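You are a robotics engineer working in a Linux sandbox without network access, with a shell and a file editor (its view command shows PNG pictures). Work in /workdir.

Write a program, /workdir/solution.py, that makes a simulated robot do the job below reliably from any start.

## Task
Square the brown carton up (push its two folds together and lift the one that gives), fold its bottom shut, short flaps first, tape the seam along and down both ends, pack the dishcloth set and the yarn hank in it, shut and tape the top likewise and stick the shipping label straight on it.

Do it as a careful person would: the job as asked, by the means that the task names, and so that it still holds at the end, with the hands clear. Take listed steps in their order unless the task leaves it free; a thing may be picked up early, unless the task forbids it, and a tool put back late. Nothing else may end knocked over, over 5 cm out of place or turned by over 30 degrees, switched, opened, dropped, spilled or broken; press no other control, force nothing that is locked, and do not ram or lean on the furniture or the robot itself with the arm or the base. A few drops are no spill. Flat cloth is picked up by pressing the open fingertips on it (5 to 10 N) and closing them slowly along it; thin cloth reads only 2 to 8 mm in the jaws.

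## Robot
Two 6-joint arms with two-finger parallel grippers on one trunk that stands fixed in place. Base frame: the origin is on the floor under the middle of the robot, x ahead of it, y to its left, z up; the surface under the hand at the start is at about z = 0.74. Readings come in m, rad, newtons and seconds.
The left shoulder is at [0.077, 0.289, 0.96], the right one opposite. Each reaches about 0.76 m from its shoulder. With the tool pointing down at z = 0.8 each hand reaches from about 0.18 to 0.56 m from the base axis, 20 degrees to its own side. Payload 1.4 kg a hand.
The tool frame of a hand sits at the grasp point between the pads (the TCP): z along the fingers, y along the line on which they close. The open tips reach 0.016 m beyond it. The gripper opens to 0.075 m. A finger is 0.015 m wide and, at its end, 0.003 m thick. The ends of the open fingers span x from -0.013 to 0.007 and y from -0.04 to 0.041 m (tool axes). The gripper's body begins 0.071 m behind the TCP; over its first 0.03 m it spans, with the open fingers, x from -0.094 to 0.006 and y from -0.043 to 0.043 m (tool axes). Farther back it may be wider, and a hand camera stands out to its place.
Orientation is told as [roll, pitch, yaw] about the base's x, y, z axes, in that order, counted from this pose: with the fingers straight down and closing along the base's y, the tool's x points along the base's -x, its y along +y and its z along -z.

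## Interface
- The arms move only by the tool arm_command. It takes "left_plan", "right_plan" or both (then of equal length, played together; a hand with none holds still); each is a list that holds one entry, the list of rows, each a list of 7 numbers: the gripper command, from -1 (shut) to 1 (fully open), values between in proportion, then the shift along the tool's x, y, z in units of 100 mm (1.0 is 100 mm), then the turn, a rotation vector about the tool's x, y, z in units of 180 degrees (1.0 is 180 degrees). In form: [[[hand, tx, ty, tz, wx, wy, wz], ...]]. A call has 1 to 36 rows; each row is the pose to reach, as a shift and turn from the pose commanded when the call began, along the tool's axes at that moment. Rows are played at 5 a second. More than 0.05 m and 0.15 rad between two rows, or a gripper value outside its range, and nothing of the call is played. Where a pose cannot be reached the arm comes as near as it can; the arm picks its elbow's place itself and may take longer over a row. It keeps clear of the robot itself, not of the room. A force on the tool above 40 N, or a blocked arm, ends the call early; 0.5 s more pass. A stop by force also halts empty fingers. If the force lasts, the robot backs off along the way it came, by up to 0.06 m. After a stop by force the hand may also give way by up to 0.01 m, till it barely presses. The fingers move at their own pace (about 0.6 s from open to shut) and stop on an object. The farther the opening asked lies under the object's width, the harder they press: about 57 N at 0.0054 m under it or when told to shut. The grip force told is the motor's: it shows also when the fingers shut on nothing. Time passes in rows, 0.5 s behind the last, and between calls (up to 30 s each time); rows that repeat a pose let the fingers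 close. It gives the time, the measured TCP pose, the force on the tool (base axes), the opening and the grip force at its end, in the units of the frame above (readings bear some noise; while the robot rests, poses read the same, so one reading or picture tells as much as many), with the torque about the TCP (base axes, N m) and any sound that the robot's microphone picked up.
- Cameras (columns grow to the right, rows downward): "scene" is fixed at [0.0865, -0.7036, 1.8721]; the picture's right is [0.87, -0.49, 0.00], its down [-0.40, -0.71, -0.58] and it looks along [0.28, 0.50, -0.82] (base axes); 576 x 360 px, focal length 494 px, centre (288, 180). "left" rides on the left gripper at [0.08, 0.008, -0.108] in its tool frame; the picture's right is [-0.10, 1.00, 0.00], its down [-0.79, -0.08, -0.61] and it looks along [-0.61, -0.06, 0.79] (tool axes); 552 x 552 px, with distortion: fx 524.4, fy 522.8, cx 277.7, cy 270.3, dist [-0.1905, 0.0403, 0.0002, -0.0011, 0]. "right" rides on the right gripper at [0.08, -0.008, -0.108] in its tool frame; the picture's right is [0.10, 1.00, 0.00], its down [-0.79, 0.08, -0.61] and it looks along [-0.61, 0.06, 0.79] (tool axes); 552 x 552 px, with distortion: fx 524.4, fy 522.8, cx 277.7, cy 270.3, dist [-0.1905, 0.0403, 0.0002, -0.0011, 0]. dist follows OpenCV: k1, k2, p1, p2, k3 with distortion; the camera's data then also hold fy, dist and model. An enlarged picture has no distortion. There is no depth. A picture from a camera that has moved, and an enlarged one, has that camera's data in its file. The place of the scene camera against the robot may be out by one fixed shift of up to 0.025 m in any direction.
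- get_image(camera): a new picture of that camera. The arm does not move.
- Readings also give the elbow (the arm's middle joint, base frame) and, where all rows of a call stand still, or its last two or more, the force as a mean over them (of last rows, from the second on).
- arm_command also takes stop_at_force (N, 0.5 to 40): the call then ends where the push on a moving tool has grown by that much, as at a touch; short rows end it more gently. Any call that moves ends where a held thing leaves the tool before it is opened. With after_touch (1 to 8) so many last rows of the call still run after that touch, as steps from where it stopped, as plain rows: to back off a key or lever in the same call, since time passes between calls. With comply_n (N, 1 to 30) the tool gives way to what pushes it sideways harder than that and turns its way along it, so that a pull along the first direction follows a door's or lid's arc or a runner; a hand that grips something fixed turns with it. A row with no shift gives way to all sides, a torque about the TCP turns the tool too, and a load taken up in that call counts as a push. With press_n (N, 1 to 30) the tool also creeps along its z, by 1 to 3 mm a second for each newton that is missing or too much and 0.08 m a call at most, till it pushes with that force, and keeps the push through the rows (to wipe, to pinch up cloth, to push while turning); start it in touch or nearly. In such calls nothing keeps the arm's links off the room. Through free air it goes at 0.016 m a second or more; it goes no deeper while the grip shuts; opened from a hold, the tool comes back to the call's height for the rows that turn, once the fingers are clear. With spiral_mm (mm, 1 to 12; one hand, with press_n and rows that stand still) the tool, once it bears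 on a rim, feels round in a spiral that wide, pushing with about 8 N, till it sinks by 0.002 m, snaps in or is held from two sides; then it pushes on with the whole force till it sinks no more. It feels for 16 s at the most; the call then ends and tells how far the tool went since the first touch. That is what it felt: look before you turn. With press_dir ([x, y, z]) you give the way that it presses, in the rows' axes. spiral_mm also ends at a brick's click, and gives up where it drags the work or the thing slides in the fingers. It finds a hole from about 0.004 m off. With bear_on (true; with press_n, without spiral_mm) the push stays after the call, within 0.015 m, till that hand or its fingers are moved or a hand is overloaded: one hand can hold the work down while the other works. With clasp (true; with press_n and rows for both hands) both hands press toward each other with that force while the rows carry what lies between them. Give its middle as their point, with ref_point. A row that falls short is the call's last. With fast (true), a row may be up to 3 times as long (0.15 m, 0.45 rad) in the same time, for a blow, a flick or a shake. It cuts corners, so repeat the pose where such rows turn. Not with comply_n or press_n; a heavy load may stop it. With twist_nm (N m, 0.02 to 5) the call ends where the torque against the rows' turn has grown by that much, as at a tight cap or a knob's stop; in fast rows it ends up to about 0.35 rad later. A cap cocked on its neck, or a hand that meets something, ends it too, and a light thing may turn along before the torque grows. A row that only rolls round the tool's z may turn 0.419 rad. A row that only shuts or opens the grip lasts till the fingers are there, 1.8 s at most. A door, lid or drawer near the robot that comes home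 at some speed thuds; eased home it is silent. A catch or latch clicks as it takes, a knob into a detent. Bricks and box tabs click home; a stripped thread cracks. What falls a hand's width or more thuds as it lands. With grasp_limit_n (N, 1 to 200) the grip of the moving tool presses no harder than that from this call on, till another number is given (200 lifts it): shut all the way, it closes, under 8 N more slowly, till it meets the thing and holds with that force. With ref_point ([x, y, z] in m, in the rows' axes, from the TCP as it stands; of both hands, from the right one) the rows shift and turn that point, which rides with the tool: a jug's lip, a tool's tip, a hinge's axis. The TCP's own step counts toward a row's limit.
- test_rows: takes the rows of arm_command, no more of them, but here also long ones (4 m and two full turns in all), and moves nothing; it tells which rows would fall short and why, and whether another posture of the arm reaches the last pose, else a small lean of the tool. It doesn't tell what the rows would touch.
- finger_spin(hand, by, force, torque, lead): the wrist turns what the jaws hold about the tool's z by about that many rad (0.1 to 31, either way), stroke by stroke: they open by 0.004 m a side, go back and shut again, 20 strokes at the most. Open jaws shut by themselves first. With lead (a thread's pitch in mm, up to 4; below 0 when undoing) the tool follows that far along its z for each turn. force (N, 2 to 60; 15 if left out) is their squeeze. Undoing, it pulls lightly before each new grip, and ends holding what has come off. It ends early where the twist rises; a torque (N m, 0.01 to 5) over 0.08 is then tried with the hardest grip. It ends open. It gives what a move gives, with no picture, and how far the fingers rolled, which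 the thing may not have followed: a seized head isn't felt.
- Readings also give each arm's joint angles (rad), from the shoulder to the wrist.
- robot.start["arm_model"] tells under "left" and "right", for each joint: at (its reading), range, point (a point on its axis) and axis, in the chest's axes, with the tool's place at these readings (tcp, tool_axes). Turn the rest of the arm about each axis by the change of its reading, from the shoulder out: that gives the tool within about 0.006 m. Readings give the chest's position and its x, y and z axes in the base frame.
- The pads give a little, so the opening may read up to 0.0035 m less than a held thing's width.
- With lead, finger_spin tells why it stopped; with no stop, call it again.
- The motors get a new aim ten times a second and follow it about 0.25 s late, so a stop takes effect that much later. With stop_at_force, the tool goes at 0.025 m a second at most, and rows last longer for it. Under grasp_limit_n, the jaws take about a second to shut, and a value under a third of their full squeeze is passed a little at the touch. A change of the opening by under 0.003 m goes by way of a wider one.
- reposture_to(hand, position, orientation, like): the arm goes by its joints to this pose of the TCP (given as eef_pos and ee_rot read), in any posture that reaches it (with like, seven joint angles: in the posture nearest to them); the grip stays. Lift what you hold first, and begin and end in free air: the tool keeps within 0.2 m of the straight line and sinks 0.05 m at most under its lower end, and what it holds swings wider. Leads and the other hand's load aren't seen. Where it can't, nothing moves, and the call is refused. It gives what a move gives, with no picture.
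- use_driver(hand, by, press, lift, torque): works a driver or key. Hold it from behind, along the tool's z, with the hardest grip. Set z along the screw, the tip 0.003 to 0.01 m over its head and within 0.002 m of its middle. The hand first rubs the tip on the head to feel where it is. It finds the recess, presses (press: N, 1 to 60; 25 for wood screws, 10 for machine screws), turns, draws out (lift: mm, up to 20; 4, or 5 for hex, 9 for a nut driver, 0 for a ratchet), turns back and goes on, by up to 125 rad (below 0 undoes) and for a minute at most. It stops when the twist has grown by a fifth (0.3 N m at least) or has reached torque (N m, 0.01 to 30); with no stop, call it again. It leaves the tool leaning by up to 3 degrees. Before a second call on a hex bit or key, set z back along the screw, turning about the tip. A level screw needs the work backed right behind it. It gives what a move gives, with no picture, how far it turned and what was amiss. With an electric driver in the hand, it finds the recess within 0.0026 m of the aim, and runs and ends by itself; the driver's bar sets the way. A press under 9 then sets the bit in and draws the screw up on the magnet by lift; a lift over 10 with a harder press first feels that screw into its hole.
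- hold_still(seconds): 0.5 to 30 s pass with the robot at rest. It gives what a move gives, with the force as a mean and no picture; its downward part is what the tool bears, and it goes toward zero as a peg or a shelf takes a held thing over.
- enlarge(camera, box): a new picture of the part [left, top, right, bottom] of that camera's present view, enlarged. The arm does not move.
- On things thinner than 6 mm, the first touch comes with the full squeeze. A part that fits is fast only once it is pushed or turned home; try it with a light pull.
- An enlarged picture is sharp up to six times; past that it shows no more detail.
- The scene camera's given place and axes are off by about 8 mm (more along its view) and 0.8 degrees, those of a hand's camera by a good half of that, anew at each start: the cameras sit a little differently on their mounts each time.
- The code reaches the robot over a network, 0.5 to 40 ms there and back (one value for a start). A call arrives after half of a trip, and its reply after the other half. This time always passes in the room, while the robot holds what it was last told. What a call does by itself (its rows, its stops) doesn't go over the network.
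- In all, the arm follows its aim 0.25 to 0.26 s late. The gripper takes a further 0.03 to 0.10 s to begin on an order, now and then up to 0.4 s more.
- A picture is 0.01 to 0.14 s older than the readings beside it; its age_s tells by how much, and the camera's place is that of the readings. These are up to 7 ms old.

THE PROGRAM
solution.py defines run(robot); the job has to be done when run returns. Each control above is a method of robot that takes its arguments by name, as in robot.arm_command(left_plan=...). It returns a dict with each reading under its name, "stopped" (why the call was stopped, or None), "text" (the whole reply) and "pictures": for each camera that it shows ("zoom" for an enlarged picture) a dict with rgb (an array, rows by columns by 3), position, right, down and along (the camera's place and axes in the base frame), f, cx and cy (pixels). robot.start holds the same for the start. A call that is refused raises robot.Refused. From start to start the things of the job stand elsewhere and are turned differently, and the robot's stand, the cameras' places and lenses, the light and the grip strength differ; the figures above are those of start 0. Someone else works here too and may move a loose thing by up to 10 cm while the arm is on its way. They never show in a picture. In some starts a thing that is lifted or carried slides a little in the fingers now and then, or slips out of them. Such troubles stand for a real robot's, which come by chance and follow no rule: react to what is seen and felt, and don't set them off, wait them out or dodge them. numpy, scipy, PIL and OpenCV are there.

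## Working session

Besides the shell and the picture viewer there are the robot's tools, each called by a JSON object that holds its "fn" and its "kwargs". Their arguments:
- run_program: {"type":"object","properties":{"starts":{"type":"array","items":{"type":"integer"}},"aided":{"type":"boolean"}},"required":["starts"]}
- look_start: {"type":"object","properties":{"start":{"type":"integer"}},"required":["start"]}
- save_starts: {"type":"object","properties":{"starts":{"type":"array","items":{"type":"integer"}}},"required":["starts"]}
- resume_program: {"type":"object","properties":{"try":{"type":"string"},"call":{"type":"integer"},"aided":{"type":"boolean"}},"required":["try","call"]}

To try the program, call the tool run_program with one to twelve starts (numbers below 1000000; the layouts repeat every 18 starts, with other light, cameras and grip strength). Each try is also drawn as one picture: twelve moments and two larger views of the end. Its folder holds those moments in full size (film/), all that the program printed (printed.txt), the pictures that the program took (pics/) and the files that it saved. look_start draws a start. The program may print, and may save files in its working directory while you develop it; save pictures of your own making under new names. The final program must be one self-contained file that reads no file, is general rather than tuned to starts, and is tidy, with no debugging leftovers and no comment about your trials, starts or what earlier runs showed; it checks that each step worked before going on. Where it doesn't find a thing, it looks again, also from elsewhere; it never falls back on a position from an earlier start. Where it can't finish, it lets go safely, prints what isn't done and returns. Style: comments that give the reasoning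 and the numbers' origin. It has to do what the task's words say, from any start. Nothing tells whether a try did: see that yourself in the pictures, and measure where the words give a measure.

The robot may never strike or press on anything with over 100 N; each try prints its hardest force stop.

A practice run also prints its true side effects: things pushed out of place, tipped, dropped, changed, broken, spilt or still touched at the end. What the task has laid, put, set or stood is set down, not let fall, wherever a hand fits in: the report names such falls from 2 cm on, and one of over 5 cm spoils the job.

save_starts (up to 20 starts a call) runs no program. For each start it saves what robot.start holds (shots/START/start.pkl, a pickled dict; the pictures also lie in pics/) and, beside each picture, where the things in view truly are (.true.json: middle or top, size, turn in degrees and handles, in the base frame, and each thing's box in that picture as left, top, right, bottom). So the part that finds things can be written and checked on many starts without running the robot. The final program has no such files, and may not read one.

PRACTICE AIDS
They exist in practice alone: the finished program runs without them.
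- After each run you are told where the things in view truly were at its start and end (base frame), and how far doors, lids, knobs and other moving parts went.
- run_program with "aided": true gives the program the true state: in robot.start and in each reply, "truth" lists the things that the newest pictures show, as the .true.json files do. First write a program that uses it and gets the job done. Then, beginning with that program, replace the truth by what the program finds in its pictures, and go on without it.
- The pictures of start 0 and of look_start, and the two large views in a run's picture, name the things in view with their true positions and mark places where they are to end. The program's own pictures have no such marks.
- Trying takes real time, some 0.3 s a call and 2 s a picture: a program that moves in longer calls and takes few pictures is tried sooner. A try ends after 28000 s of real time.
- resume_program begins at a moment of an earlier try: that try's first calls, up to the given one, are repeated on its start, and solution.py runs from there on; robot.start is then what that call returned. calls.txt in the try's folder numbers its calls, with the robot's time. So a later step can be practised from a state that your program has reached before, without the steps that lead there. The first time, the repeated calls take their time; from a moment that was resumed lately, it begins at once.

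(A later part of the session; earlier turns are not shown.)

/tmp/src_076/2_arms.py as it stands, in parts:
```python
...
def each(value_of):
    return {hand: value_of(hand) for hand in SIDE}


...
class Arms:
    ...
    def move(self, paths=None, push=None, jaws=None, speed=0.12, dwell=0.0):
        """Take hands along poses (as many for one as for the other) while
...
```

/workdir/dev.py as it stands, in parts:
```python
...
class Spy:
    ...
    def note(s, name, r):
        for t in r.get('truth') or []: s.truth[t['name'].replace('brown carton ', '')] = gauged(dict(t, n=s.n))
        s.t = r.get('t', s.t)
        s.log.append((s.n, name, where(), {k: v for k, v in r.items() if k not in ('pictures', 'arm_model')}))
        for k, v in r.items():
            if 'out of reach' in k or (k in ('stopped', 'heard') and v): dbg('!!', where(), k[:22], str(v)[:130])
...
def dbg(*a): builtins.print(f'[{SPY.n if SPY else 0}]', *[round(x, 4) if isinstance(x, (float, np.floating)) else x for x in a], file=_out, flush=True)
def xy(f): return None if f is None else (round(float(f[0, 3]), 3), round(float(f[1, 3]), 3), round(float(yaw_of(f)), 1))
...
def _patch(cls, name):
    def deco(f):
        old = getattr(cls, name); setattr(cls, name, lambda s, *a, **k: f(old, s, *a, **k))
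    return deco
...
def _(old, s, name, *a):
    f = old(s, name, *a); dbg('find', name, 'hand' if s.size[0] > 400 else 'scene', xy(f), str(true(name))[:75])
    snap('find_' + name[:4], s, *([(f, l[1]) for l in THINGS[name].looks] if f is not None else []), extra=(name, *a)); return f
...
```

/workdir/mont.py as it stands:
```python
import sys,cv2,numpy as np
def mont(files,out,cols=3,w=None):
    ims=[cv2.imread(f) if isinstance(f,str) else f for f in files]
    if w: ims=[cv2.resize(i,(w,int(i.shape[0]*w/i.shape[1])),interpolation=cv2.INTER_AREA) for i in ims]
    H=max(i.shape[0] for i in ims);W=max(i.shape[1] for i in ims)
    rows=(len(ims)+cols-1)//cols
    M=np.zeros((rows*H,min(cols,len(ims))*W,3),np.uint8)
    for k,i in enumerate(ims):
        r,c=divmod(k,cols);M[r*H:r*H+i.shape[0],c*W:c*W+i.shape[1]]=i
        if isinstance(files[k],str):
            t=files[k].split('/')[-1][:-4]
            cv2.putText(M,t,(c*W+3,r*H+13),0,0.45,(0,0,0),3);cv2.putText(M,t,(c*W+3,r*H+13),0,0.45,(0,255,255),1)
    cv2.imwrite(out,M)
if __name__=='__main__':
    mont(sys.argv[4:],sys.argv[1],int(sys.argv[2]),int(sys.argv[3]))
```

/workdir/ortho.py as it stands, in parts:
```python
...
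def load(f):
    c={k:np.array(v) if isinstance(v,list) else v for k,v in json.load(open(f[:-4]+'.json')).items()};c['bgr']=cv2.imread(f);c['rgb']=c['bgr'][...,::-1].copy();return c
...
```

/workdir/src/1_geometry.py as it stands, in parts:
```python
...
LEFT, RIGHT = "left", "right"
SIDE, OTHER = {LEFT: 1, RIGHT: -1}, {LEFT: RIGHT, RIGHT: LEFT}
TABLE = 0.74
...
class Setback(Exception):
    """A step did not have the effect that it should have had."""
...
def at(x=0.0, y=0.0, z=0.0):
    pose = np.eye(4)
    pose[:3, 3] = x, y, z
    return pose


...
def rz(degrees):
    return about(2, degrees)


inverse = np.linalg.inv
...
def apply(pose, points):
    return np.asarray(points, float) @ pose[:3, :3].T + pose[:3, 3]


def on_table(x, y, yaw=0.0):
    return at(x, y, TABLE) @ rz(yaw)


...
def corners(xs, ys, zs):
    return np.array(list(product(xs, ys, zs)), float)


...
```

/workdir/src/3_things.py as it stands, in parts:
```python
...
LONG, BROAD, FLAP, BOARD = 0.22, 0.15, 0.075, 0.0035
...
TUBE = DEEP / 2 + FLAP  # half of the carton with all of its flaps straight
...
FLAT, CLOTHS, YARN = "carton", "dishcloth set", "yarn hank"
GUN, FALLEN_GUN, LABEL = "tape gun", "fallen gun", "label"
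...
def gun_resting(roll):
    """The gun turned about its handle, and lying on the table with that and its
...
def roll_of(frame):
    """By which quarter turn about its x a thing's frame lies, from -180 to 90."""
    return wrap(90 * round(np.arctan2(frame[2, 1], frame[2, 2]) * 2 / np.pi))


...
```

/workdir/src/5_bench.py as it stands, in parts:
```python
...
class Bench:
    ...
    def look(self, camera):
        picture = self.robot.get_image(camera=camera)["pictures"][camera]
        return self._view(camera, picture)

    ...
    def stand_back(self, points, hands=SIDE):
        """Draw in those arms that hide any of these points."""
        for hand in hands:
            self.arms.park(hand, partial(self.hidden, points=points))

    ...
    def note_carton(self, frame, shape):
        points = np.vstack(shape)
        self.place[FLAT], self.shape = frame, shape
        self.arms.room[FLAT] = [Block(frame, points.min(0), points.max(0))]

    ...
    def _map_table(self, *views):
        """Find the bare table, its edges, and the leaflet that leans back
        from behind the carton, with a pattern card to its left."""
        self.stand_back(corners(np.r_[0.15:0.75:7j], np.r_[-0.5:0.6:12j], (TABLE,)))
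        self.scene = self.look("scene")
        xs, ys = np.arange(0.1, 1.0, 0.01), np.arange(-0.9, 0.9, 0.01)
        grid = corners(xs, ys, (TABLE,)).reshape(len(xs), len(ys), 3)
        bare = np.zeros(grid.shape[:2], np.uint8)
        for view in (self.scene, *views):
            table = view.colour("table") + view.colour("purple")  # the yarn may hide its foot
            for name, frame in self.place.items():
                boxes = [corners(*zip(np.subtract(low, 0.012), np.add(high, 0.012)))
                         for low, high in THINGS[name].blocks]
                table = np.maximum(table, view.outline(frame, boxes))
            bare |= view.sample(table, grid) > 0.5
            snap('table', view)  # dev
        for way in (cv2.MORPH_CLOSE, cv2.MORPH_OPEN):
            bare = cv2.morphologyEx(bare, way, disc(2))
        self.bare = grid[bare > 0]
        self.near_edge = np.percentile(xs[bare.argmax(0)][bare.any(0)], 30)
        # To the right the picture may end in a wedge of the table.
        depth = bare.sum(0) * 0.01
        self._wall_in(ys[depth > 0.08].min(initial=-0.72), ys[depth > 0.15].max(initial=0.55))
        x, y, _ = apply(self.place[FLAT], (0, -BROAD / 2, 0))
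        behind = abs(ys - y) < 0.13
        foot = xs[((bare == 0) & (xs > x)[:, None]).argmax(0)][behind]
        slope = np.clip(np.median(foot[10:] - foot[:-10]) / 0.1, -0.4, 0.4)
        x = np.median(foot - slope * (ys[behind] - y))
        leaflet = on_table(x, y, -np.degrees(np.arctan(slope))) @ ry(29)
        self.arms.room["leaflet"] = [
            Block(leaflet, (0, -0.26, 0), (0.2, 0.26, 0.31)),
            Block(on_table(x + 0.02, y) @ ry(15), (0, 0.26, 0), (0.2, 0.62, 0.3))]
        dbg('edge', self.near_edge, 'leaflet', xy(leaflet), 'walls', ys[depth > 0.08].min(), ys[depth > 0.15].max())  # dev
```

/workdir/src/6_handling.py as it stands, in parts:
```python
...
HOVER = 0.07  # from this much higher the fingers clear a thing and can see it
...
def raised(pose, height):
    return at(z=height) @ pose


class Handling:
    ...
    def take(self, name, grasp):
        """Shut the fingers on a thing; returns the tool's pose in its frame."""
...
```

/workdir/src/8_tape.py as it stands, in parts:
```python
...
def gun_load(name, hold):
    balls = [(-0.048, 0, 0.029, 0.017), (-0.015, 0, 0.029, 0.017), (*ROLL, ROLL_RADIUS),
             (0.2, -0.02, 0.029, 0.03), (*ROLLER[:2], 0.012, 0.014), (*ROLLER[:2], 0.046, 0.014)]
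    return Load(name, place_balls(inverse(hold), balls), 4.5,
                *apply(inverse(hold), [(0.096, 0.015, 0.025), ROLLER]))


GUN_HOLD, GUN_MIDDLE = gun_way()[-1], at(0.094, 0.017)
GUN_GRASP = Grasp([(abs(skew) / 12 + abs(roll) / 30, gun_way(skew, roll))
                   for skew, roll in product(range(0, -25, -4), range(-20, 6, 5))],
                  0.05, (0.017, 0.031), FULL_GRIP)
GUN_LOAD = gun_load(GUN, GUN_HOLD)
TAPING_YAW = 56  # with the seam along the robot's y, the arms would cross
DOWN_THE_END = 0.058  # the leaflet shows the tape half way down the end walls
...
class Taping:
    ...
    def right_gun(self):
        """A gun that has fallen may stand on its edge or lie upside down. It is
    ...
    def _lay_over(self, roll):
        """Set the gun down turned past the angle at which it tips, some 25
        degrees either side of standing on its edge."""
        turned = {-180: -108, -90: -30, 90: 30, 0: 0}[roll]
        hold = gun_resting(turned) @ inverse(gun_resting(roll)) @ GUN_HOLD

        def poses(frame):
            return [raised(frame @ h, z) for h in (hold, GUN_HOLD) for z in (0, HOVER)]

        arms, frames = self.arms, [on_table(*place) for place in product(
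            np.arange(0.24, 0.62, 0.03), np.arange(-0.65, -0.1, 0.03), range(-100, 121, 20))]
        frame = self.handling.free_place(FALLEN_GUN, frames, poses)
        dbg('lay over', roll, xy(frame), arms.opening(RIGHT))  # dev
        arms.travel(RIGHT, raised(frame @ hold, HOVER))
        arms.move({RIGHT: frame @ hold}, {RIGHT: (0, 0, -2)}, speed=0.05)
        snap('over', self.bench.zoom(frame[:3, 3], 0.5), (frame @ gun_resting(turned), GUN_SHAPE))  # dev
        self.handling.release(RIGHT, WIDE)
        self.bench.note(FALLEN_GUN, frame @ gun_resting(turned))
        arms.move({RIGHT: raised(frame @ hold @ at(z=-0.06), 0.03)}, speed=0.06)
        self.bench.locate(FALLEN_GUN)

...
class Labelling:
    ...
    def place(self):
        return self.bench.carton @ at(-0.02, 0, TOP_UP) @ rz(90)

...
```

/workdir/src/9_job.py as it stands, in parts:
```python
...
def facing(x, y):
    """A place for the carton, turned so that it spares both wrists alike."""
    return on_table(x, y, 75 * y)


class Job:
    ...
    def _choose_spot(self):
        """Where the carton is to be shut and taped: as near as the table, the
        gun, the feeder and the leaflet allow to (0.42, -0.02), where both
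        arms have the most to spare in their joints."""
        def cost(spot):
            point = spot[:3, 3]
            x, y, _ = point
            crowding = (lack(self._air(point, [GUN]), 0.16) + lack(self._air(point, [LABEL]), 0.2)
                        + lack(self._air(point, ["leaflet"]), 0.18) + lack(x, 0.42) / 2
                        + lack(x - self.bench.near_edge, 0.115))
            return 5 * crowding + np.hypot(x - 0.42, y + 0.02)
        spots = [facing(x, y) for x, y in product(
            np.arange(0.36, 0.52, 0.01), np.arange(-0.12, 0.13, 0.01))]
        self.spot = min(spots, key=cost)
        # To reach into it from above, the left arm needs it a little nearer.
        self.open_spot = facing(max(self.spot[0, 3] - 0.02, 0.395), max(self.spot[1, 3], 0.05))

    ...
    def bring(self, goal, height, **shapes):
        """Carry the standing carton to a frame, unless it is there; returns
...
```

View /workdir/v/a.png

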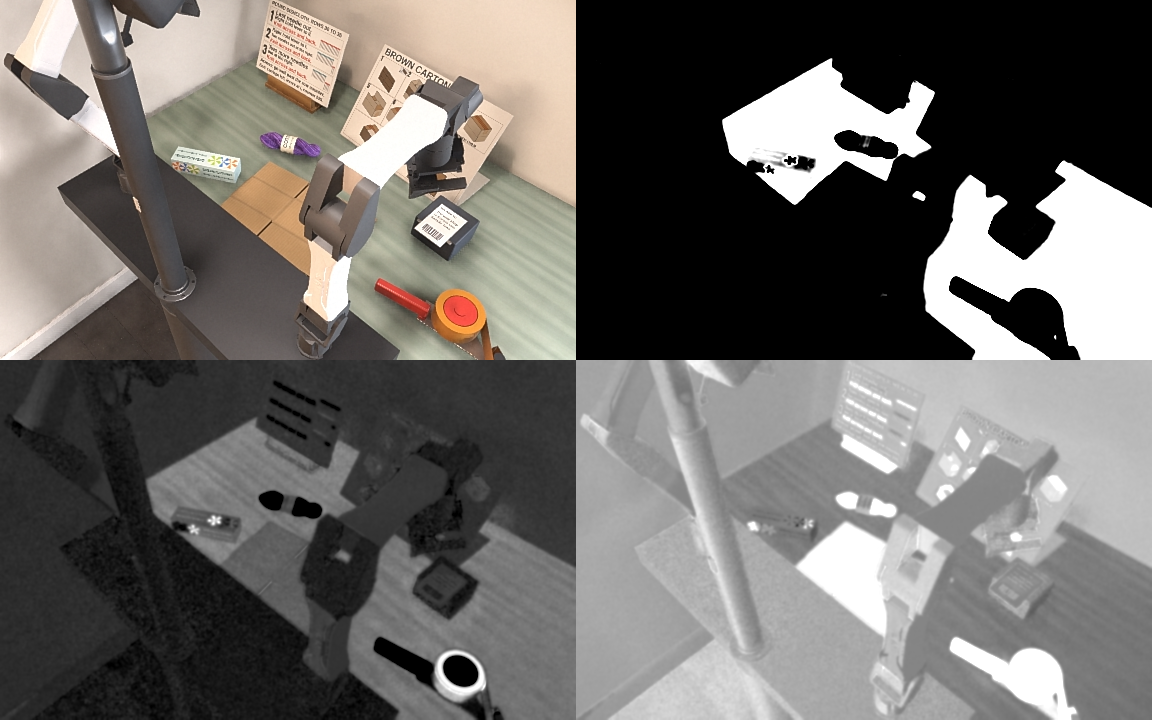

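```bash
cd /workdir; cat > /tmp/e.py <<'E'
import sys; sys.path.insert(0,'/workdir'); from ed import *
sub(5,'''        self.stand_back(corners(np.r_[0.15:0.75:7j], np.r_[-0.5:0.6:12j], (TABLE,)))
        self.scene = self.look("scene")
''','''        x, y, _ = apply(self.carton, (0, -BROAD / 2, 0))
        # The arms always hide some of it, so the leaflet's foot gets its own look.
        for part in ((np.r_[0.15:0.75:7j], np.r_[-0.5:0.6:12j]),
                     (np.r_[x + TUBE:0.85:8j], y + np.r_[-0.15:0.15:6j])):
            self.stand_back(corners(*part, (TABLE,)))
            self.scene = self.look("scene")
            views += (self.scene,)
''')
sub(5,'''        for view in (self.scene, *views):
''','''        for view in views:
''')
sub(5,'''        x, y, _ = apply(self.place[FLAT], (0, -BROAD / 2, 0))
''','')
sub(9,'np.arange(0.36, 0.52, 0.01)','np.arange(0.40, 0.52, 0.01)')
E
python3 /tmp/e.py; cat > /tmp/x1.py <<'E'

_first=[1]
@_patch(Job,'tape')
def _(old,s,h):
    if not _first: return old(s,h)
    _first.pop(); a=s.arms
    a.aim,a.sent,a.unsure,a.idle=each(a.pose),each(a.reading),set(SIDE),set()
    a.load[RIGHT]=GUN_LOAD; a.jaws={LEFT:0.054,RIGHT:0}; del a.room[GUN]
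    s.taping.home,s.taping.borrowed=on_table(0.312,-0.348,-80),True
    s.bench.note_carton(on_table(0.37,-0.035,54.5),s.bench.shape); s.spot=facing(0.42,-0.02)
    for b in a.room['leaflet']: b.frame=at(0.174)@b.frame
    raise Setback('test')
E
X=/tmp/x1.py python3 build.py 6 runs/075_start70/ck5
```

```text
UNKNOWN lastindex _play 496
UNKNOWN cost calibration 1076
```

{"fn": "resume_program", "kwargs": {"try": "075_start70", "call": 368}}

```text
start 70: the program ran to its end; ended at 946 s after 72 calls; force stops 0; side effects: none; picture: runs/078_start70/film.png
truly, at the start (base frame, m): brown carton middle [0.321, 0.074, 0.742], turned -84.0 degrees; dishcloth set middle [0.284, 0.302, 0.765], turned 119.0 degrees; brown carton inside top [0.277, 0.069, 0.818], turned -84.0 degrees; yarn hank middle [0.512, 0.186, 0.766], turned 114.0 degrees; shipping label middle [0.522, -0.316, 0.815], turned -94.0 degrees; brown carton back bottom flap middle [0.248, -0.085, 0.751], turned to 0.0 degrees (shut 90.0, open 0.0); brown carton back wall middle [0.337, -0.076, 0.751], turned to 178.0 degrees (shut 90.0, open 0.0); brown carton front bottom flap middle [0.233, 0.064, 0.742], turned to 0.0 degrees (shut 90.0, open 0.0); brown carton left bottom flap middle [0.233, 0.1, 0.748], turned to 0.0 degrees (shut 90.0, open 0.0); brown carton back top flap middle [0.425, -0.066, 0.751], turned to 0.0 degrees (shut 90.0, open 0.0); brown carton left wall middle [0.317, 0.108, 0.748], turned to 2.0 degrees (shut 90.0, open 0.0); brown carton left top flap middle [0.402, 0.117, 0.748], turned to 0.0 degrees (shut 90.0, open 0.0); brown carton front top flap middle [0.409, 0.083, 0.742], turned to 0.0 degrees (shut 90.0, open 0.0); pattern card middle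 [0.738, 0.36, 0.88], turned -90.0 degrees; label feeder middle [0.548, -0.318, 0.777], turned -94.0 degrees
truly, at the end (base frame, m): brown carton middle [0.386, -0.087, 0.866], turned -36.0 degrees; dishcloth set middle [0.345, 0.433, 0.765], turned -180.0 degrees; brown carton inside top [0.431, -0.025, 0.911], turned -36.0 degrees; yarn hank middle [0.368, 0.522, 0.766], turned 6.0 degrees; shipping label middle [0.522, -0.316, 0.815], turned -94.0 degrees; red tape gun middle [0.33, -0.455, 0.769], turned -79.0 degrees; brown carton back bottom flap middle [0.454, 0.007, 0.917], turned to 90.3 degrees (shut 90.0, open 0.0); brown carton left bottom flap middle [0.371, 0.019, 0.913], turned to 90.0 degrees (shut 90.0, open 0.0); brown carton front bottom flap middle [0.409, -0.056, 0.917], turned to 90.3 degrees (shut 90.0, open 0.0); brown carton back wall middle [0.476, 0.038, 0.866], turned to 90.1 degrees (shut 90.0, open 0.0); brown carton right bottom flap middle [0.491, -0.068, 0.913], turned to 90.0 degrees (shut 90.0, open 0.0); brown carton left wall middle [0.34, 0.041, 0.866], turned to 89.9 degrees (shut 90.0, open 0.0); label feeder middle [0.548, -0.318, 0.777], turned -94.0 degrees; brown carton right wall middle [0.522, -0.09, 0.866], turned to 89.9 degrees (shut 90.0, open 0.0); brown carton left top flap middle [0.341, 0.04, 0.782], turned to 1.0 degrees (shut 90.0, open 0.0); brown carton front top flap middle [0.387, -0.086, 0.778], turned to 1.8 degrees (shut 90.0, open 0.0)
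truly, parts that move: brown carton back bottom flap turns from 90 (shut) to 0 (open) degrees: 0 at the start, 0 to 90.3 on the way, 90.3 at the end; brown carton back wall turns from 90 (shut) to 0 (open) degrees: 178 at the start, 89.9 to 178 on the way, 90.1 at the end; brown carton front bottom flap turns from 90 (shut) to 0 (open) degrees: 0 at the start, 0 to 90.3 on the way, 90.3 at the end; brown carton left bottom flap turns from 90 (shut) to 0 (open) degrees: 0 at the start, 0 to 90 on the way, 90 at the end; brown carton back top flap turns from 90 (shut) to 0 (open) degrees: 0 at the start, 0 to 0 on the way, 0 at the end; brown carton left wall turns from 90 (shut) to 0 (open) degrees: 2 at the start, 2 to 90.1 on the way, 89.9 at the end; brown carton left top flap turns from 90 (shut) to 0 (open) degrees: 0 at the start, 0 to 1.1 on the way, 1 at the end; brown carton front top flap turns from 90 (shut) to 0 (open) degrees: 0 at the start, -0.4 to 3 on the way, 1.8 at the end
Setback: test
Setback: stopped in row 3 (right hand): the held thing left the tool; the commanded pose is now the measured one
```

```bash
cd /workdir; grep -vE '\] (roll|hold|confirm)|_run:4..>_run|heard rip' runs/078_start70/out.txt | sed 's/ T wall.*//' | cut -c1-200 | head -40; rm -f v/a.png; python3 mont.py v/a.png 4 400 $(ls runs/078_start70/dbg_*{fall,over}.jpg | sort | head -8)
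```

```text
[339] == STEP 5 taping the bottom t 790.7 cpu 0
[339] SETBACK  test
[343] !! attempt:2329>let_go:2339>back_off:451>_run:420 heard snap
[343]  choose put_gun_back:1975 r [0.0, 0.0] spare 0.27 gap 0.048 robot 0.1s
[344] WARN route attempt:2329>let_go:2344>put_gun_back:1977>travel:578 right carton -0.0182 ends -0.0519 25 0.9657
[346] inhand tape gun 0.0216
[353] carton (0.326, -0.009, 41.2) noted [] iou 0.986
[353]  choose carry:1780 l [25.0, -6.0, -1.0] spare 0.59 gap 0.030 beam 0.3s
[353]  choose carry:1780 r [15.0, 30.0, 1.0] spare 0.30 gap 0.031 robot 0.2s
[353] WARN route attempt:2330>tape:2464>bring:2440>carry:1785>travel:578 left carton -0.0007 ends -0.0007 12 0.008
[358] clamp 0.2543 [0.002 0.118 0.141] [ 0.007 -0.136  0.137]
[363] carton (0.427, -0.02, 52.8) noted [] iou 0.966
[368]  choose _best_way:1420 r [0.0, (0.038, 0.0, -0.0)] spare 0.27 gap 0.028 tape gun 0.1s
[370] find tape gun hand (0.308, -0.349, -80.3) None
[371] reach tape gun [-0.002  0.    -0.   ]
[372] take tape gun 0.0216 (0.308, -0.349, -80.3) None
[373] inhand tape gun 0.0216
[376] seam 0.001 -0.005 0.3102
[388] !! attempt:2330>tape:2468>lay:2115>roll:2091>_run:420 heard snap
[393] == STEP 6 putting the gun back t 913.5 cpu 6
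[393]  choose put_gun_back:1975 r [0.0, 0.0] spare 0.27 gap 0.048 robot 0.0s
[395] inhand tape gun 0.0144
[396] !! attempt:2330>return_gun:1987>put_gun_back:1979>_run:420 stopped stopped in row 3 (right hand): the held thing left the tool; the commanded pose is now the measured one
[396] SETBACK return_gun:1987>put_gun_back:1979 stopped in row 3 (right hand): the held thing left the tool; the commanded pose is now the measured one
[404] find fallen gun scene (0.288, -0.365, -80.0) None
[406] find fallen gun scene (0.288, -0.365, -79.6) None
[406]  choose _best_way:1420 r [0.0, (0.038, 0.0, -0.0)] spare 0.19 gap 0.028 fallen gun 0.0s
[408] find fallen gun hand (0.294, -0.37, -78.8) None
[408]  choose _best_way:1420 r [0.0, (0.038, 0.0, -0.0)] spare 0.15 gap 0.028 tape gun 0.0s
[410] find tape gun hand (0.293, -0.368, -79.2) None
[411] == STEP 7 checking the bottom's tape t 945.6 cpu 9
[411] == DONE t 945.6ls: cannot access 'runs/078_start70/dbg_*over.jpg': No such file or directory
```

View /workdir/v/a.png

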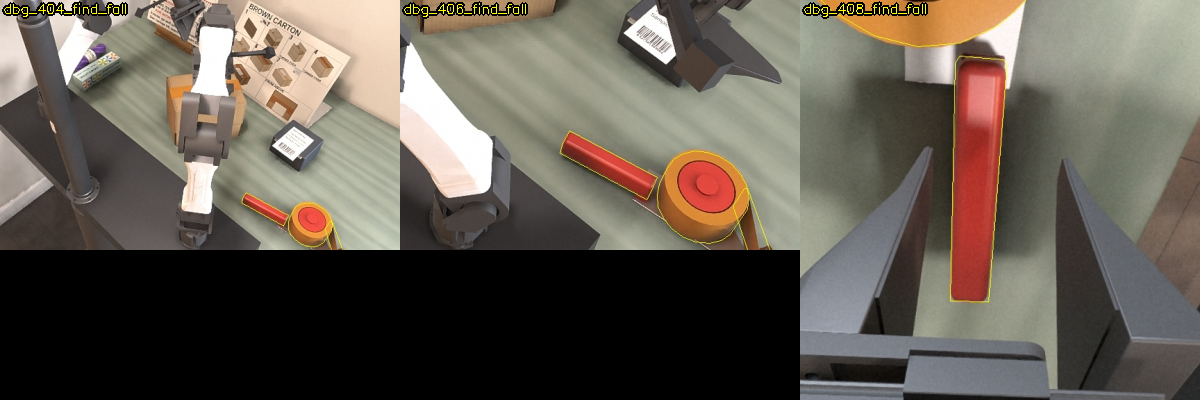

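```bash
cd /workdir; cat > /tmp/e.py <<'E'
import sys; sys.path.insert(0,'/workdir'); from ed import *
sub(8,'''        """Set the gun down turned past the angle at which it tips, some 25
        degrees either side of standing on its edge."""
        turned = {-180: -108, -90: -30, 90: 30, 0: 0}[roll]
''','''        """Set the gun down turned so far that it tips on to its next face."""
        turned = TURNED[roll]
''')
sub(8,'''TAPING_YAW =''','''# On an edge, the gun tips over beyond 25 degrees; so from each rest it is turned to:
TURNED = {-180: -108, -90: -30, 90: 30, 0: 0}
TAPING_YAW =''')
E
python3 /tmp/e.py; cat > /tmp/x1.py <<'E'

@_patch(Job,'tape')
def _(old,s,h):
    a,b,t=s.arms,s.bench,s.taping
    if not t.borrowed: s.bring(s.spot @ rz(TAPING_YAW), h); t.home,t.borrowed=b.place[GUN],True
    def tip(to):
        s.handling.take(FALLEN_GUN,GUN_GRASP); r=roll_of(b.place[FALLEN_GUN])
        a.load[RIGHT]=gun_load(FALLEN_GUN,inverse(gun_resting(r))@GUN_HOLD); a.move({RIGHT: raised(a.aim[RIGHT], HOVER)}, speed=0.06)
        keep=TURNED[r]; TURNED[r]=to
        try: t._lay_over(r)
        finally: TURNED[r]=keep
        dbg('TIPPED',r,to,roll_of(b.place[FALLEN_GUN]))
    while TESTS:
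        test=TESTS.pop(0); b.note(FALLEN_GUN,b.place[GUN]); del a.room[GUN]
        for to in test: tip(to)
        t.right_gun(); dbg('RIGHTED',xy(b.place[GUN]))
TESTS=[(-80,),(80,),(-80,-150)]
E
sed -i "s/dbg('find', name, 'hand' if s.size\[0\] > 400 else 'scene', xy(f), /&f is not None and roll_of(f), /" dev.py; grep 'STEP 5' runs/076_start79/out.txt; X=/tmp/x1.py python3 build.py 6 runs/076_start79/ck5
```

```text
[232] == STEP 5 taping the bottom t 475.0 cpu 31
UNKNOWN lastindex _play 496
UNKNOWN cost calibration 1076
```

{"fn": "resume_program", "kwargs": {"try": "076_start79", "call": 232}}

```text
start 79: the program ran to its end; ended at 654 s after 111 calls; force stops 0; side effects: none; picture: runs/079_start79/film.png
truly, at the start (base frame, m): brown carton middle [0.452, 0.047, 0.742], turned -98.0 degrees; dishcloth set middle [0.335, 0.306, 0.765], turned 99.0 degrees; brown carton inside top [0.408, 0.053, 0.819], turned -98.0 degrees; yarn hank middle [0.547, 0.298, 0.766], turned -123.0 degrees; shipping label middle [0.554, -0.344, 0.815], turned -73.0 degrees; brown carton back bottom flap middle [0.343, -0.088, 0.751], turned to 0.0 degrees (shut 90.0, open 0.0); brown carton front bottom flap middle [0.364, 0.06, 0.742], turned to 0.0 degrees (shut 90.0, open 0.0); brown carton back wall middle [0.431, -0.101, 0.751], turned to 178.0 degrees (shut 90.0, open 0.0); brown carton left bottom flap middle [0.373, 0.094, 0.749], turned to 0.0 degrees (shut 90.0, open 0.0); brown carton left wall middle [0.457, 0.082, 0.749], turned to 2.0 degrees (shut 90.0, open 0.0); brown carton back top flap middle [0.519, -0.114, 0.751], turned to 0.0 degrees (shut 90.0, open 0.0); brown carton front top flap middle [0.54, 0.035, 0.742], turned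 to 0.0 degrees (shut 90.0, open 0.0); brown carton left top flap middle [0.541, 0.07, 0.749], turned to 0.0 degrees (shut 90.0, open 0.0); red tape gun middle [0.41, -0.351, 0.769], turned -89.0 degrees
truly, at the end (base frame, m): dishcloth set middle [0.336, 0.439, 0.765], turned -90.0 degrees; yarn hank middle [0.456, 0.529, 0.766], turned 120.0 degrees; shipping label middle [0.554, -0.344, 0.815], turned -73.0 degrees; red tape gun middle [0.382, -0.53, 0.789], turned 96.0 degrees; label feeder middle [0.579, -0.337, 0.777], turned -73.0 degrees
truly, parts that move: brown carton back bottom flap turns from 90 (shut) to 0 (open) degrees: 0 at the start, 0 to 86.6 on the way, 49.2 at the end; brown carton front bottom flap turns from 90 (shut) to 0 (open) degrees: 0 at the start, 0 to 90.3 on the way, 51.1 at the end; brown carton back wall turns from 90 (shut) to 0 (open) degrees: 178 at the start, 45 to 178 on the way, 90 at the end; brown carton left bottom flap turns from 90 (shut) to 0 (open) degrees: 0 at the start, 0 to 114.7 on the way, 86.9 at the end; brown carton left wall turns from 90 (shut) to 0 (open) degrees: 2 at the start, 2 to 135 on the way, 90 at the end; brown carton back top flap turns from 90 (shut) to 0 (open) degrees: 0 at the start, 0 to 1.6 on the way, 1.5 at the end; brown carton front top flap turns from 90 (shut) to 0 (open) degrees: 0 at the start, -0.4 to 2.1 on the way, 0.7 at the end; brown carton left top flap turns from 90 (shut) to 0 (open) degrees: 0 at the start, 0 to 0 on the way, 0 at the end
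Setback: the hand did not get over the fallen gun
Setback: the hand did not get over the fallen gun
Setback: the hand did not get over the fallen gun
Setback: the hand did not get over the fallen gun
Setback: the hand did not get over the fallen gun
Setback: the hand did not get over the fallen gun
```

```bash
cd /workdir; grep -vE '\] (roll|hold|confirm|reach)|_run:4..>_run|heard rip|  choose (carry|_best)' runs/079_start79/out.txt | sed 's/ T wall.*//; s/ None$//' | cut -c1-170 | head -60; rm -f v/a.png; python3 mont.py v/a.png 4 360 $(ls runs/079_start79/dbg_*over.jpg | sort | head -8)
```

```text
[232] == STEP 5 taping the bottom t 475.0 cpu 1
[233] carton (0.393, 0.048, 1.9) noted [] iou 0.960
[239] clamp 0.2388 [-0.002  0.118  0.138] [ 0.002 -0.121  0.134]
[245] carton (0.418, -0.03, 52.5) noted [] iou 0.975
[247] find fallen gun hand (0.399, -0.264, -90.4) 0.0
[249] take fallen gun 0.0218 (0.399, -0.264, -90.4)
[250] WARN choose free_place:1513 r [(0.42, -0.5, 100.0)] spare 0.12 gap -0.017 table 0.0s
[250] lay over 0.0 (0.42, -0.5, 100.0) 0.0218
[259] find fallen gun scene (0.426, -0.612, -87.8) 0.0
[260] find fallen gun scene (0.403, -0.621, -81.3) -90.0
[260] TIPPED 0.0 -80 -90.0
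[260] WARN choose _best_way:1420 r [2.0, (0.038, -0.003, -10.6)] spare 0.00 gap -0.005 walls 0.0s
[260] WARN route attempt:2331>right_gun:2004>line_up:1433>travel:578 right fallen gun -0.0027 ends -0.0027 42 4.6258
[263] find fallen gun hand None False
[263]  choose peer:1162 r [30.0, 0.0, 0.4] spare 0.98 gap 0.055 robot 0.0s
[265] find fallen gun hand (0.42, -0.622, 92.5) -90.0
[265] WARN choose _best_way:1420 r [0.167, (0.038, 0.001, -1.2)] spare -0.22 gap -0.022 walls 0.0s
[267] find fallen gun hand (0.423, -0.622, 100.0) -90.0
[267] WARN choose _best_way:1420 r [0.167, (0.038, 0.001, -1.2)] spare -0.23 gap -0.016 walls 0.1s
[269] find fallen gun hand (0.423, -0.623, 98.9) -90.0
[269] WARN choose _best_way:1420 r [0.167, (0.038, 0.001, -1.2)] spare -0.23 gap -0.017 walls 0.0s
[271] find fallen gun hand (0.423, -0.623, 98.6) -90.0
[271] WARN choose _best_way:1420 r [0.167, (0.038, 0.001, -1.2)] spare -0.23 gap -0.018 walls 0.1s
[273] find fallen gun hand (0.422, -0.624, 98.3) -90.0
[273] SETBACK right_gun:2004>line_up:1441 the hand did not get over the fallen gun
[277] WARN choose _best_way:1420 r [0.167, (0.038, 0.001, -1.2)] spare -0.23 gap -0.019 walls 0.1s
[279] find fallen gun hand (0.423, -0.623, 98.1) -90.0
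[279] WARN choose _best_way:1420 r [0.167, (0.038, 0.001, -1.2)] spare -0.22 gap -0.018 walls 0.1s
[281] find fallen gun hand (0.423, -0.623, 98.6) -90.0
[281] WARN choose _best_way:1420 r [0.167, (0.038, 0.001, -1.2)] spare -0.23 gap -0.018 walls 0.1s
[283] find fallen gun hand (0.423, -0.623, 98.2) -90.0
[283] WARN choose _best_way:1420 r [0.167, (0.038, 0.001, -1.2)] spare -0.22 gap -0.018 walls 0.1s
[285] find fallen gun hand (0.424, -0.623, 98.3) -90.0
[285] WARN choose _best_way:1420 r [0.167, (0.038, 0.001, -1.2)] spare -0.22 gap -0.017 walls 0.1s
[287] find fallen gun hand (0.423, -0.623, 98.4) -90.0
[287] SETBACK let_go:2343>right_gun:2004>line_up:1441 the hand did not get over the fallen gun
[291] WARN choose _best_way:1420 r [0.167, (0.038, 0.001, -1.2)] spare -0.22 gap -0.018 walls 0.1s
[293] find fallen gun hand (0.423, -0.624, 98.0) -90.0
[293] WARN choose _best_way:1420 r [0.167, (0.038, 0.001, -1.2)] spare -0.22 gap -0.018 walls 0.1s
[295] find fallen gun hand (0.423, -0.624, 98.1) -90.0
[295] WARN choose _best_way:1420 r [0.167, (0.038, 0.001, -1.2)] spare -0.22 gap -0.018 walls 0.1s
[297] find fallen gun hand (0.423, -0.623, 98.5) -90.0
[297] WARN choose _best_way:1420 r [0.167, (0.038, 0.001, -1.2)] spare -0.23 gap -0.018 walls 0.1s
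[299] find fallen gun hand (0.423, -0.624, 98.3) -90.0
[299] WARN choose _best_way:1420 r [0.167, (0.038, 0.001, -1.2)] spare -0.22 gap -0.018 walls 0.1s
[301] find fallen gun hand (0.423, -0.624, 98.1) -90.0
[301] SETBACK let_go:2343>right_gun:2004>line_up:1441 the hand did not get over the fallen gun
[305] WARN choose _best_way:1420 r [0.167, (0.038, 0.001, -1.2)] spare -0.22 gap -0.018 walls 0.1s
[307] find fallen gun hand (0.423, -0.623, 97.9) -90.0
[307] WARN choose _best_way:1420 r [0.167, (0.038, 0.001, -1.2)] spare -0.22 gap -0.018 walls 0.1s
[309] find fallen gun hand (0.423, -0.624, 97.8) -90.0
[309] WARN choose _best_way:1420 r [0.167, (0.038, 0.001, -1.2)] spare -0.22 gap -0.019 walls 0.1s
[311] find fallen gun hand (0.422, -0.624, 97.5) -90.0
[311] WARN choose _best_way:1420 r [0.167, (0.038, 0.001, -1.2)] spare -0.22 gap -0.019 walls 0.1s
[313] find fallen gun hand (0.423, -0.623, 97.9) -90.0
[313] WARN choose _best_way:1420 r [0.167, (0.038, 0.001, -1.2)] spare -0.22 gap -0.018 walls 0.1s
[315] find fallen gun hand (0.424, -0.623, 98.2) -90.0
[315] SETBACK let_go:2343>right_gun:2004>line_up:1441 the hand did not get over the fallen gun
[319] WARN choose _best_way:1420 r [0.167, (0.038, 0.001, -1.2)] spare -0.22 gap -0.017 walls 0.1s
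[321] find fallen gun hand (0.423, -0.622, 97.9) -90.0
```

View /workdir/v/a.png

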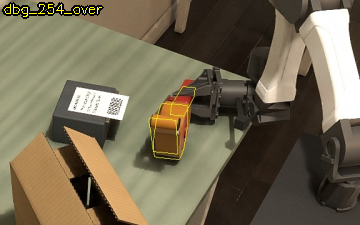

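```bash
cd /workdir && ls src && wc -l src/* && diff -r /tmp/src_076 src | head -500
```

```text
1_geometry.py
2_arms.py
3_things.py
4_sight.py
5_bench.py
6_handling.py
7_carton.py
8_tape.py
9_job.py
x0.py
   280 src/1_geometry.py
   358 src/2_arms.py
   124 src/3_things.py
   246 src/4_sight.py
   378 src/5_bench.py
   200 src/6_handling.py
   324 src/7_carton.py
   359 src/8_tape.py
   249 src/9_job.py
   192 src/x0.py
  2710 total
diff -r /tmp/src_076/1_geometry.py src/1_geometry.py
83a84,88
> def plan_of(pose):
>     """The frame on the table under a pose."""
>     return on_table(*pose[:2, 3], yaw_of(pose))
> 
> 
diff -r /tmp/src_076/3_things.py src/3_things.py
60a61
>     rests: tuple = (at(),)  # the ways in which it may lie
64c65
< GUN, LABEL = "tape gun", "label"
---
> GUN, FALLEN_GUN, LABEL = "tape gun", "fallen gun", "label"
67a69,72
> HANDLE = corners((-0.06, 0.07), (-0.011, 0.011), (0.015, 0.043))
> GUN_SHAPE = [HANDLE, drum(*ROLL[:2], ROLL_RADIUS, (0.005, 0.053)),  # and the tape's free end
>              np.vstack([drum(*end, 0.003, (0.005, 0.053)) for end in ((0.175, 0.05), ROLLER[:2])])]
> GUN_BLOCKS = ((-0.06, -0.012, 0), (0.06, 0.012, 0.045)), ((0.06, -0.046, 0), (0.247, 0.08, 0.058))
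73a79,93
> 
> def gun_resting(roll):
>     """The gun turned about its handle, and lying on the table with that and its
>     roll (nose up by 20 degrees at -90) or its roller (by 7 degrees at 90)."""
>     sine = np.sin(np.radians(roll))
>     pose = ry(min(20 * sine, -7 * sine)) @ rx(roll) @ at(z=-0.029)
>     points = np.vstack([*GUN_SHAPE, drum(*ROLLER[:2], ROLLER_RADIUS, (0, 0.058))])
>     return at(z=-apply(pose, points)[:, 2].min()) @ pose
> 
> 
> def roll_of(frame):
>     """By which quarter turn about its x a thing's frame lies, from -180 to 90."""
>     return wrap(90 * round(np.arctan2(frame[2, 1], frame[2, 2]) * 2 / np.pi))
> 
> 
83c103,104
<          ("mint", [corners((-0.095, 0.095), (-0.0275, 0.0275), (0.01, 0.05))])], sharp=4),
---
>          ("mint", [corners((-0.095, 0.095), (-0.0275, 0.0275), (0.01, 0.05))])],
>         sharp=4, rests=(at(), rz(180))),  # on its sides, the print runs the other way
89,92c110,113
<         RIGHT, [((-0.06, -0.012, 0), (0.06, 0.012, 0.045)),
<                 ((0.06, -0.046, 0), (0.247, 0.08, 0.058))],
<         [("red", [corners((-0.06, 0.07), (-0.011, 0.011), (0.015, 0.043))]),
<          ("red", [drum(*ROLL[:2], 0.036, (0.055,))])]),
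---
>         RIGHT, GUN_BLOCKS, [("red", [HANDLE]), ("red", [drum(*ROLL[:2], 0.036, (0.055,))])]),
>     FALLEN_GUN: Thing(
>         RIGHT, GUN_BLOCKS, [("red", [HANDLE]), ("orange", GUN_SHAPE)], sharp=2,
>         rests=tuple(map(gun_resting, (0, 90, -90, 180)))),
diff -r /tmp/src_076/4_sight.py src/4_sight.py
79,80c79,84
<         if name == "red":
<             return above(-green, 0.5, 0.1) * above(red + yellow, 0.25)
---
>         if name == "red":  # each patch is filled out, since its middle may gleam
>             found = np.uint8((green < -0.5) & (red + yellow > 0.25))
>             return np.float32(paint(self.size, cv2.findContours(
>                 found, cv2.RETR_EXTERNAL, cv2.CHAIN_APPROX_SIMPLE)[0]))
>         if name == "orange":
>             return np.maximum(above(red + yellow, 0.8, 0.1), self.colour("red"))
150c154
<         lit = above(self.light, -0.9, 0.2)
---
>         lit, plan = above(self.light, -0.9, 0.2), plan_of(frame)
154,155c158,159
<             moved = frame @ at(*x[:2] * stride) @ rz(400 * stride * x[2])
<             return moved, np.add(angles, 10 * x[3:])
---
>             moved = plan @ at(*x[:2] * stride) @ rz(400 * stride * x[2])
>             return moved @ inverse(plan) @ frame, np.add(angles, 10 * x[3:])
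216,217c220,221
<         turns = (0, 180) if name == CLOTHS else (0,)  # its sides' print runs the other way
<         frame = max((refined(frame @ rz(turn)) for turn in turns), key=odds)
---
>         frame = max((refined(plan_of(frame) @ rest) for rest in THINGS[name].rests),
>                     key=lambda frame: sum(self.overlap(frame, *look) for look in looks))
diff -r /tmp/src_076/5_bench.py src/5_bench.py
257c257
<         for name in THINGS:
---
>         for name in (FLAT, CLOTHS, YARN, GUN, LABEL):
343,344c343,349
<         self.stand_back(corners(np.r_[0.15:0.75:7j], np.r_[-0.5:0.6:12j], (TABLE,)))
<         self.scene = self.look("scene")
---
>         x, y, _ = apply(self.carton, (0, -BROAD / 2, 0))
>         # The arms always hide some of it, so the leaflet's foot gets its own look.
>         for part in ((np.r_[0.15:0.75:7j], np.r_[-0.5:0.6:12j]),
>                      (np.r_[x + TUBE:0.85:8j], y + np.r_[-0.15:0.15:6j])):
>             self.stand_back(corners(*part, (TABLE,)))
>             self.scene = self.look("scene")
>             views += (self.scene,)
348c353
<         for view in (self.scene, *views):
---
>         for view in views:
363d367
<         x, y, _ = apply(self.place[FLAT], (0, -BROAD / 2, 0))
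diff -r /tmp/src_076/6_handling.py src/6_handling.py
33,35c33,35
<         return self.arms.choose(
<             THINGS[name].hand, grasp.ways, lambda _, way: self.bench.place[name] @ way,
<             grasp.opening, (name, "table"), lambda cost, _: cost)[1]
---
>         plan = plan_of(self.bench.place[name])
>         return self.arms.choose(THINGS[name].hand, grasp.ways, lambda _, way: plan @ way,
>                                 grasp.opening, (name, "table"), lambda cost, _: cost)[1]
46c46
<             frame, way = bench.place[name], self._best_way(name, grasp)
---
>             frame, way = plan_of(bench.place[name]), self._best_way(name, grasp)
62c62
<             poses = self.bench.place[name] @ way
---
>             poses = plan_of(self.bench.place[name]) @ way
103c103,105
<                 if hand == RIGHT or x > HINGE or y > END:
---
>                 if load.name in (GUN, FALLEN_GUN):
>                     self.bench.locate(FALLEN_GUN)
>                 elif x > HINGE or y > END:
106,114c108,117
<     def set_down(self, needed):
<         """Set the item down on the nearest bare place that is out of some
<         blocks and where an upright hand can take it again."""
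<         arms, bench = self.arms, self.bench
<         name, hold = arms.load[LEFT].name, self.hold
<         old, bare = bench.place[name], cKDTree(bench.bare)
<         plan = corners(np.r_[-0.1:0.1:5j], (-0.035, 0.035), (0,))
<         blocks = needed + [b for other in (*THINGS, "leaflet", "walls")
<                            for b in arms.room.get(other, ())]
---
>     def free_place(self, name, frames, poses, needed=()):
>         """The nearest of some frames where a held thing finds bare table, clear
>         of all else and of some blocks, and where the hand takes its poses."""
>         arms, hand, old = self.arms, THINGS[name].hand, plan_of(self.bench.place[name])
>         plan = np.vstack([
>             corners(np.linspace(low[0] - 0.006, high[0] + 0.006, 5),
>                     (low[1] - 0.008, high[1] + 0.008), (0,)) for low, high in THINGS[name].blocks])
>         blocks = [*needed, *(block for other in (*THINGS, "leaflet", "walls")
>                              for block in arms.room.get(other, ()))]
>         bare = cKDTree(self.bench.bare)
121a125,131
>         frames = [f for f in frames if arms.solve(hand, poses(f))[1].min() > 0.1]
>         options = [(f,) for f in sorted(frames or [old], key=crowding)[:60]]
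>         return arms.choose(hand, options, poses, WIDE, ("table",), crowding)[0]
> 
>     def set_down(self, needed):
>         """Set the item down out of some blocks, where an upright hand can take
>         it again."""
125a136
>         arms, name, hold = self.arms, self.arms.load[LEFT].name, self.hold
129,132c140,141
<         frames = [f for f in frames if arms.solve(LEFT, poses(f))[1].min() > 0.1]
<         options = [(f,) for f in sorted(frames or [old], key=crowding)[:60]]
<         frame, = arms.choose(LEFT, options, poses, WIDE, ("table",), crowding)
<         dbg('shift', name, xy(old), xy(frame), crowding(frame))  # dev
---
>         frame = self.free_place(name, frames, poses, needed)
>         dbg('shift', name, xy(self.bench.place[name]), xy(frame))  # dev
138c147
<         bench.note(name, frame)
---
>         self.bench.note(name, frame)
diff -r /tmp/src_076/8_tape.py src/8_tape.py
10c10
<     line = at(0.038, 0, 0.029) @ rx(roll)
---
>     line = at(0.038, 0, 0.029 + 0.0004 * abs(roll)) @ rx(roll)  # leaning lowers one fingertip
13a14,20
> def gun_load(name, hold):
>     balls = [(-0.048, 0, 0.029, 0.017), (-0.015, 0, 0.029, 0.017), (*ROLL, ROLL_RADIUS),
>              (0.2, -0.02, 0.029, 0.03), (*ROLLER[:2], 0.012, 0.014), (*ROLLER[:2], 0.046, 0.014)]
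>     return Load(name, place_balls(inverse(hold), balls), 4.5,
>                 *apply(inverse(hold), [(0.096, 0.015, 0.025), ROLLER]))
> 
> 
17,22c24,27
<                   0.05, (0.017, 0.029), FULL_GRIP)
< GUN_LOAD = Load(
<     GUN, place_balls(inverse(GUN_HOLD), [
<         (-0.048, 0, 0.029, 0.017), (-0.015, 0, 0.029, 0.017), (*ROLL, ROLL_RADIUS),
<         (0.2, -0.02, 0.029, 0.03), (*ROLLER[:2], 0.012, 0.014), (*ROLLER[:2], 0.046, 0.014)]),
<     4.5, *apply(inverse(GUN_HOLD), [(0.096, 0.015, 0.025), ROLLER]))
---
>                   0.05, (0.017, 0.031), FULL_GRIP)
> GUN_LOAD = gun_load(GUN, GUN_HOLD)
> # On an edge, the gun tips over beyond 25 degrees; so from each rest it is turned to:
> TURNED = {-180: -108, -90: -30, 90: 30, 0: 0}
80a86,123
> 
>     def right_gun(self):
>         """A gun that has fallen may stand on its edge or lie upside down. It is
>         taken from above and turned toward its plate till it lies on that."""
>         arms, bench = self.arms, self.bench
>         for _ in range(5):
>             if arms.load[RIGHT].name == FALLEN_GUN:
>                 self._lay_over(roll_of(bench.place[FALLEN_GUN]))
>             self.handling.line_up(FALLEN_GUN, GUN_GRASP)
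>             if not roll_of(bench.place[FALLEN_GUN]):
>                 del arms.room[FALLEN_GUN]
>                 bench.note(GUN, plan_of(bench.place.pop(FALLEN_GUN)))
>                 return
>             self.handling.take(FALLEN_GUN, GUN_GRASP)
>             rest = gun_resting(roll_of(bench.place[FALLEN_GUN]))
>             arms.load[RIGHT] = gun_load(FALLEN_GUN, inverse(rest) @ GUN_HOLD)
>             arms.move({RIGHT: raised(arms.aim[RIGHT], HOVER)}, speed=0.06)
>         raise Setback("the gun does not lie on its plate")
> 
>     def _lay_over(self, roll):
>         """Set the gun down turned so far that it tips on to its next face."""
>         turned = TURNED[roll]
>         hold = gun_resting(turned) @ inverse(gun_resting(roll)) @ GUN_HOLD
> 
>         def poses(frame):
>             return [raised(frame @ h, z) for h in (hold, GUN_HOLD) for z in (0, HOVER)]
> 
>         arms, frames = self.arms, [on_table(*place) for place in product(
>             np.arange(0.24, 0.62, 0.03), np.arange(-0.65, -0.1, 0.03), range(-100, 121, 20))]
>         frame = self.handling.free_place(FALLEN_GUN, frames, poses)
>         dbg('lay over', roll, xy(frame), arms.opening(RIGHT))  # dev
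>         arms.travel(RIGHT, raised(frame @ hold, HOVER))
>         arms.move({RIGHT: frame @ hold}, {RIGHT: (0, 0, -2)}, speed=0.05)
>         snap('over', self.bench.zoom(frame[:3, 3], 0.5), (frame @ gun_resting(turned), GUN_SHAPE))  # dev
>         self.handling.release(RIGHT, WIDE)
>         self.bench.note(FALLEN_GUN, frame @ gun_resting(turned))
>         arms.move({RIGHT: raised(frame @ hold @ at(z=-0.06), 0.03)}, speed=0.06)
>         self.bench.locate(FALLEN_GUN)
diff -r /tmp/src_076/9_job.py src/9_job.py
72a73,74
>         if FALLEN_GUN in self.bench.place:
>             self.taping.right_gun()
94c96
<             np.arange(0.36, 0.52, 0.01), np.arange(-0.12, 0.13, 0.01))]
---
>             np.arange(0.40, 0.52, 0.01), np.arange(-0.12, 0.13, 0.01))]
```

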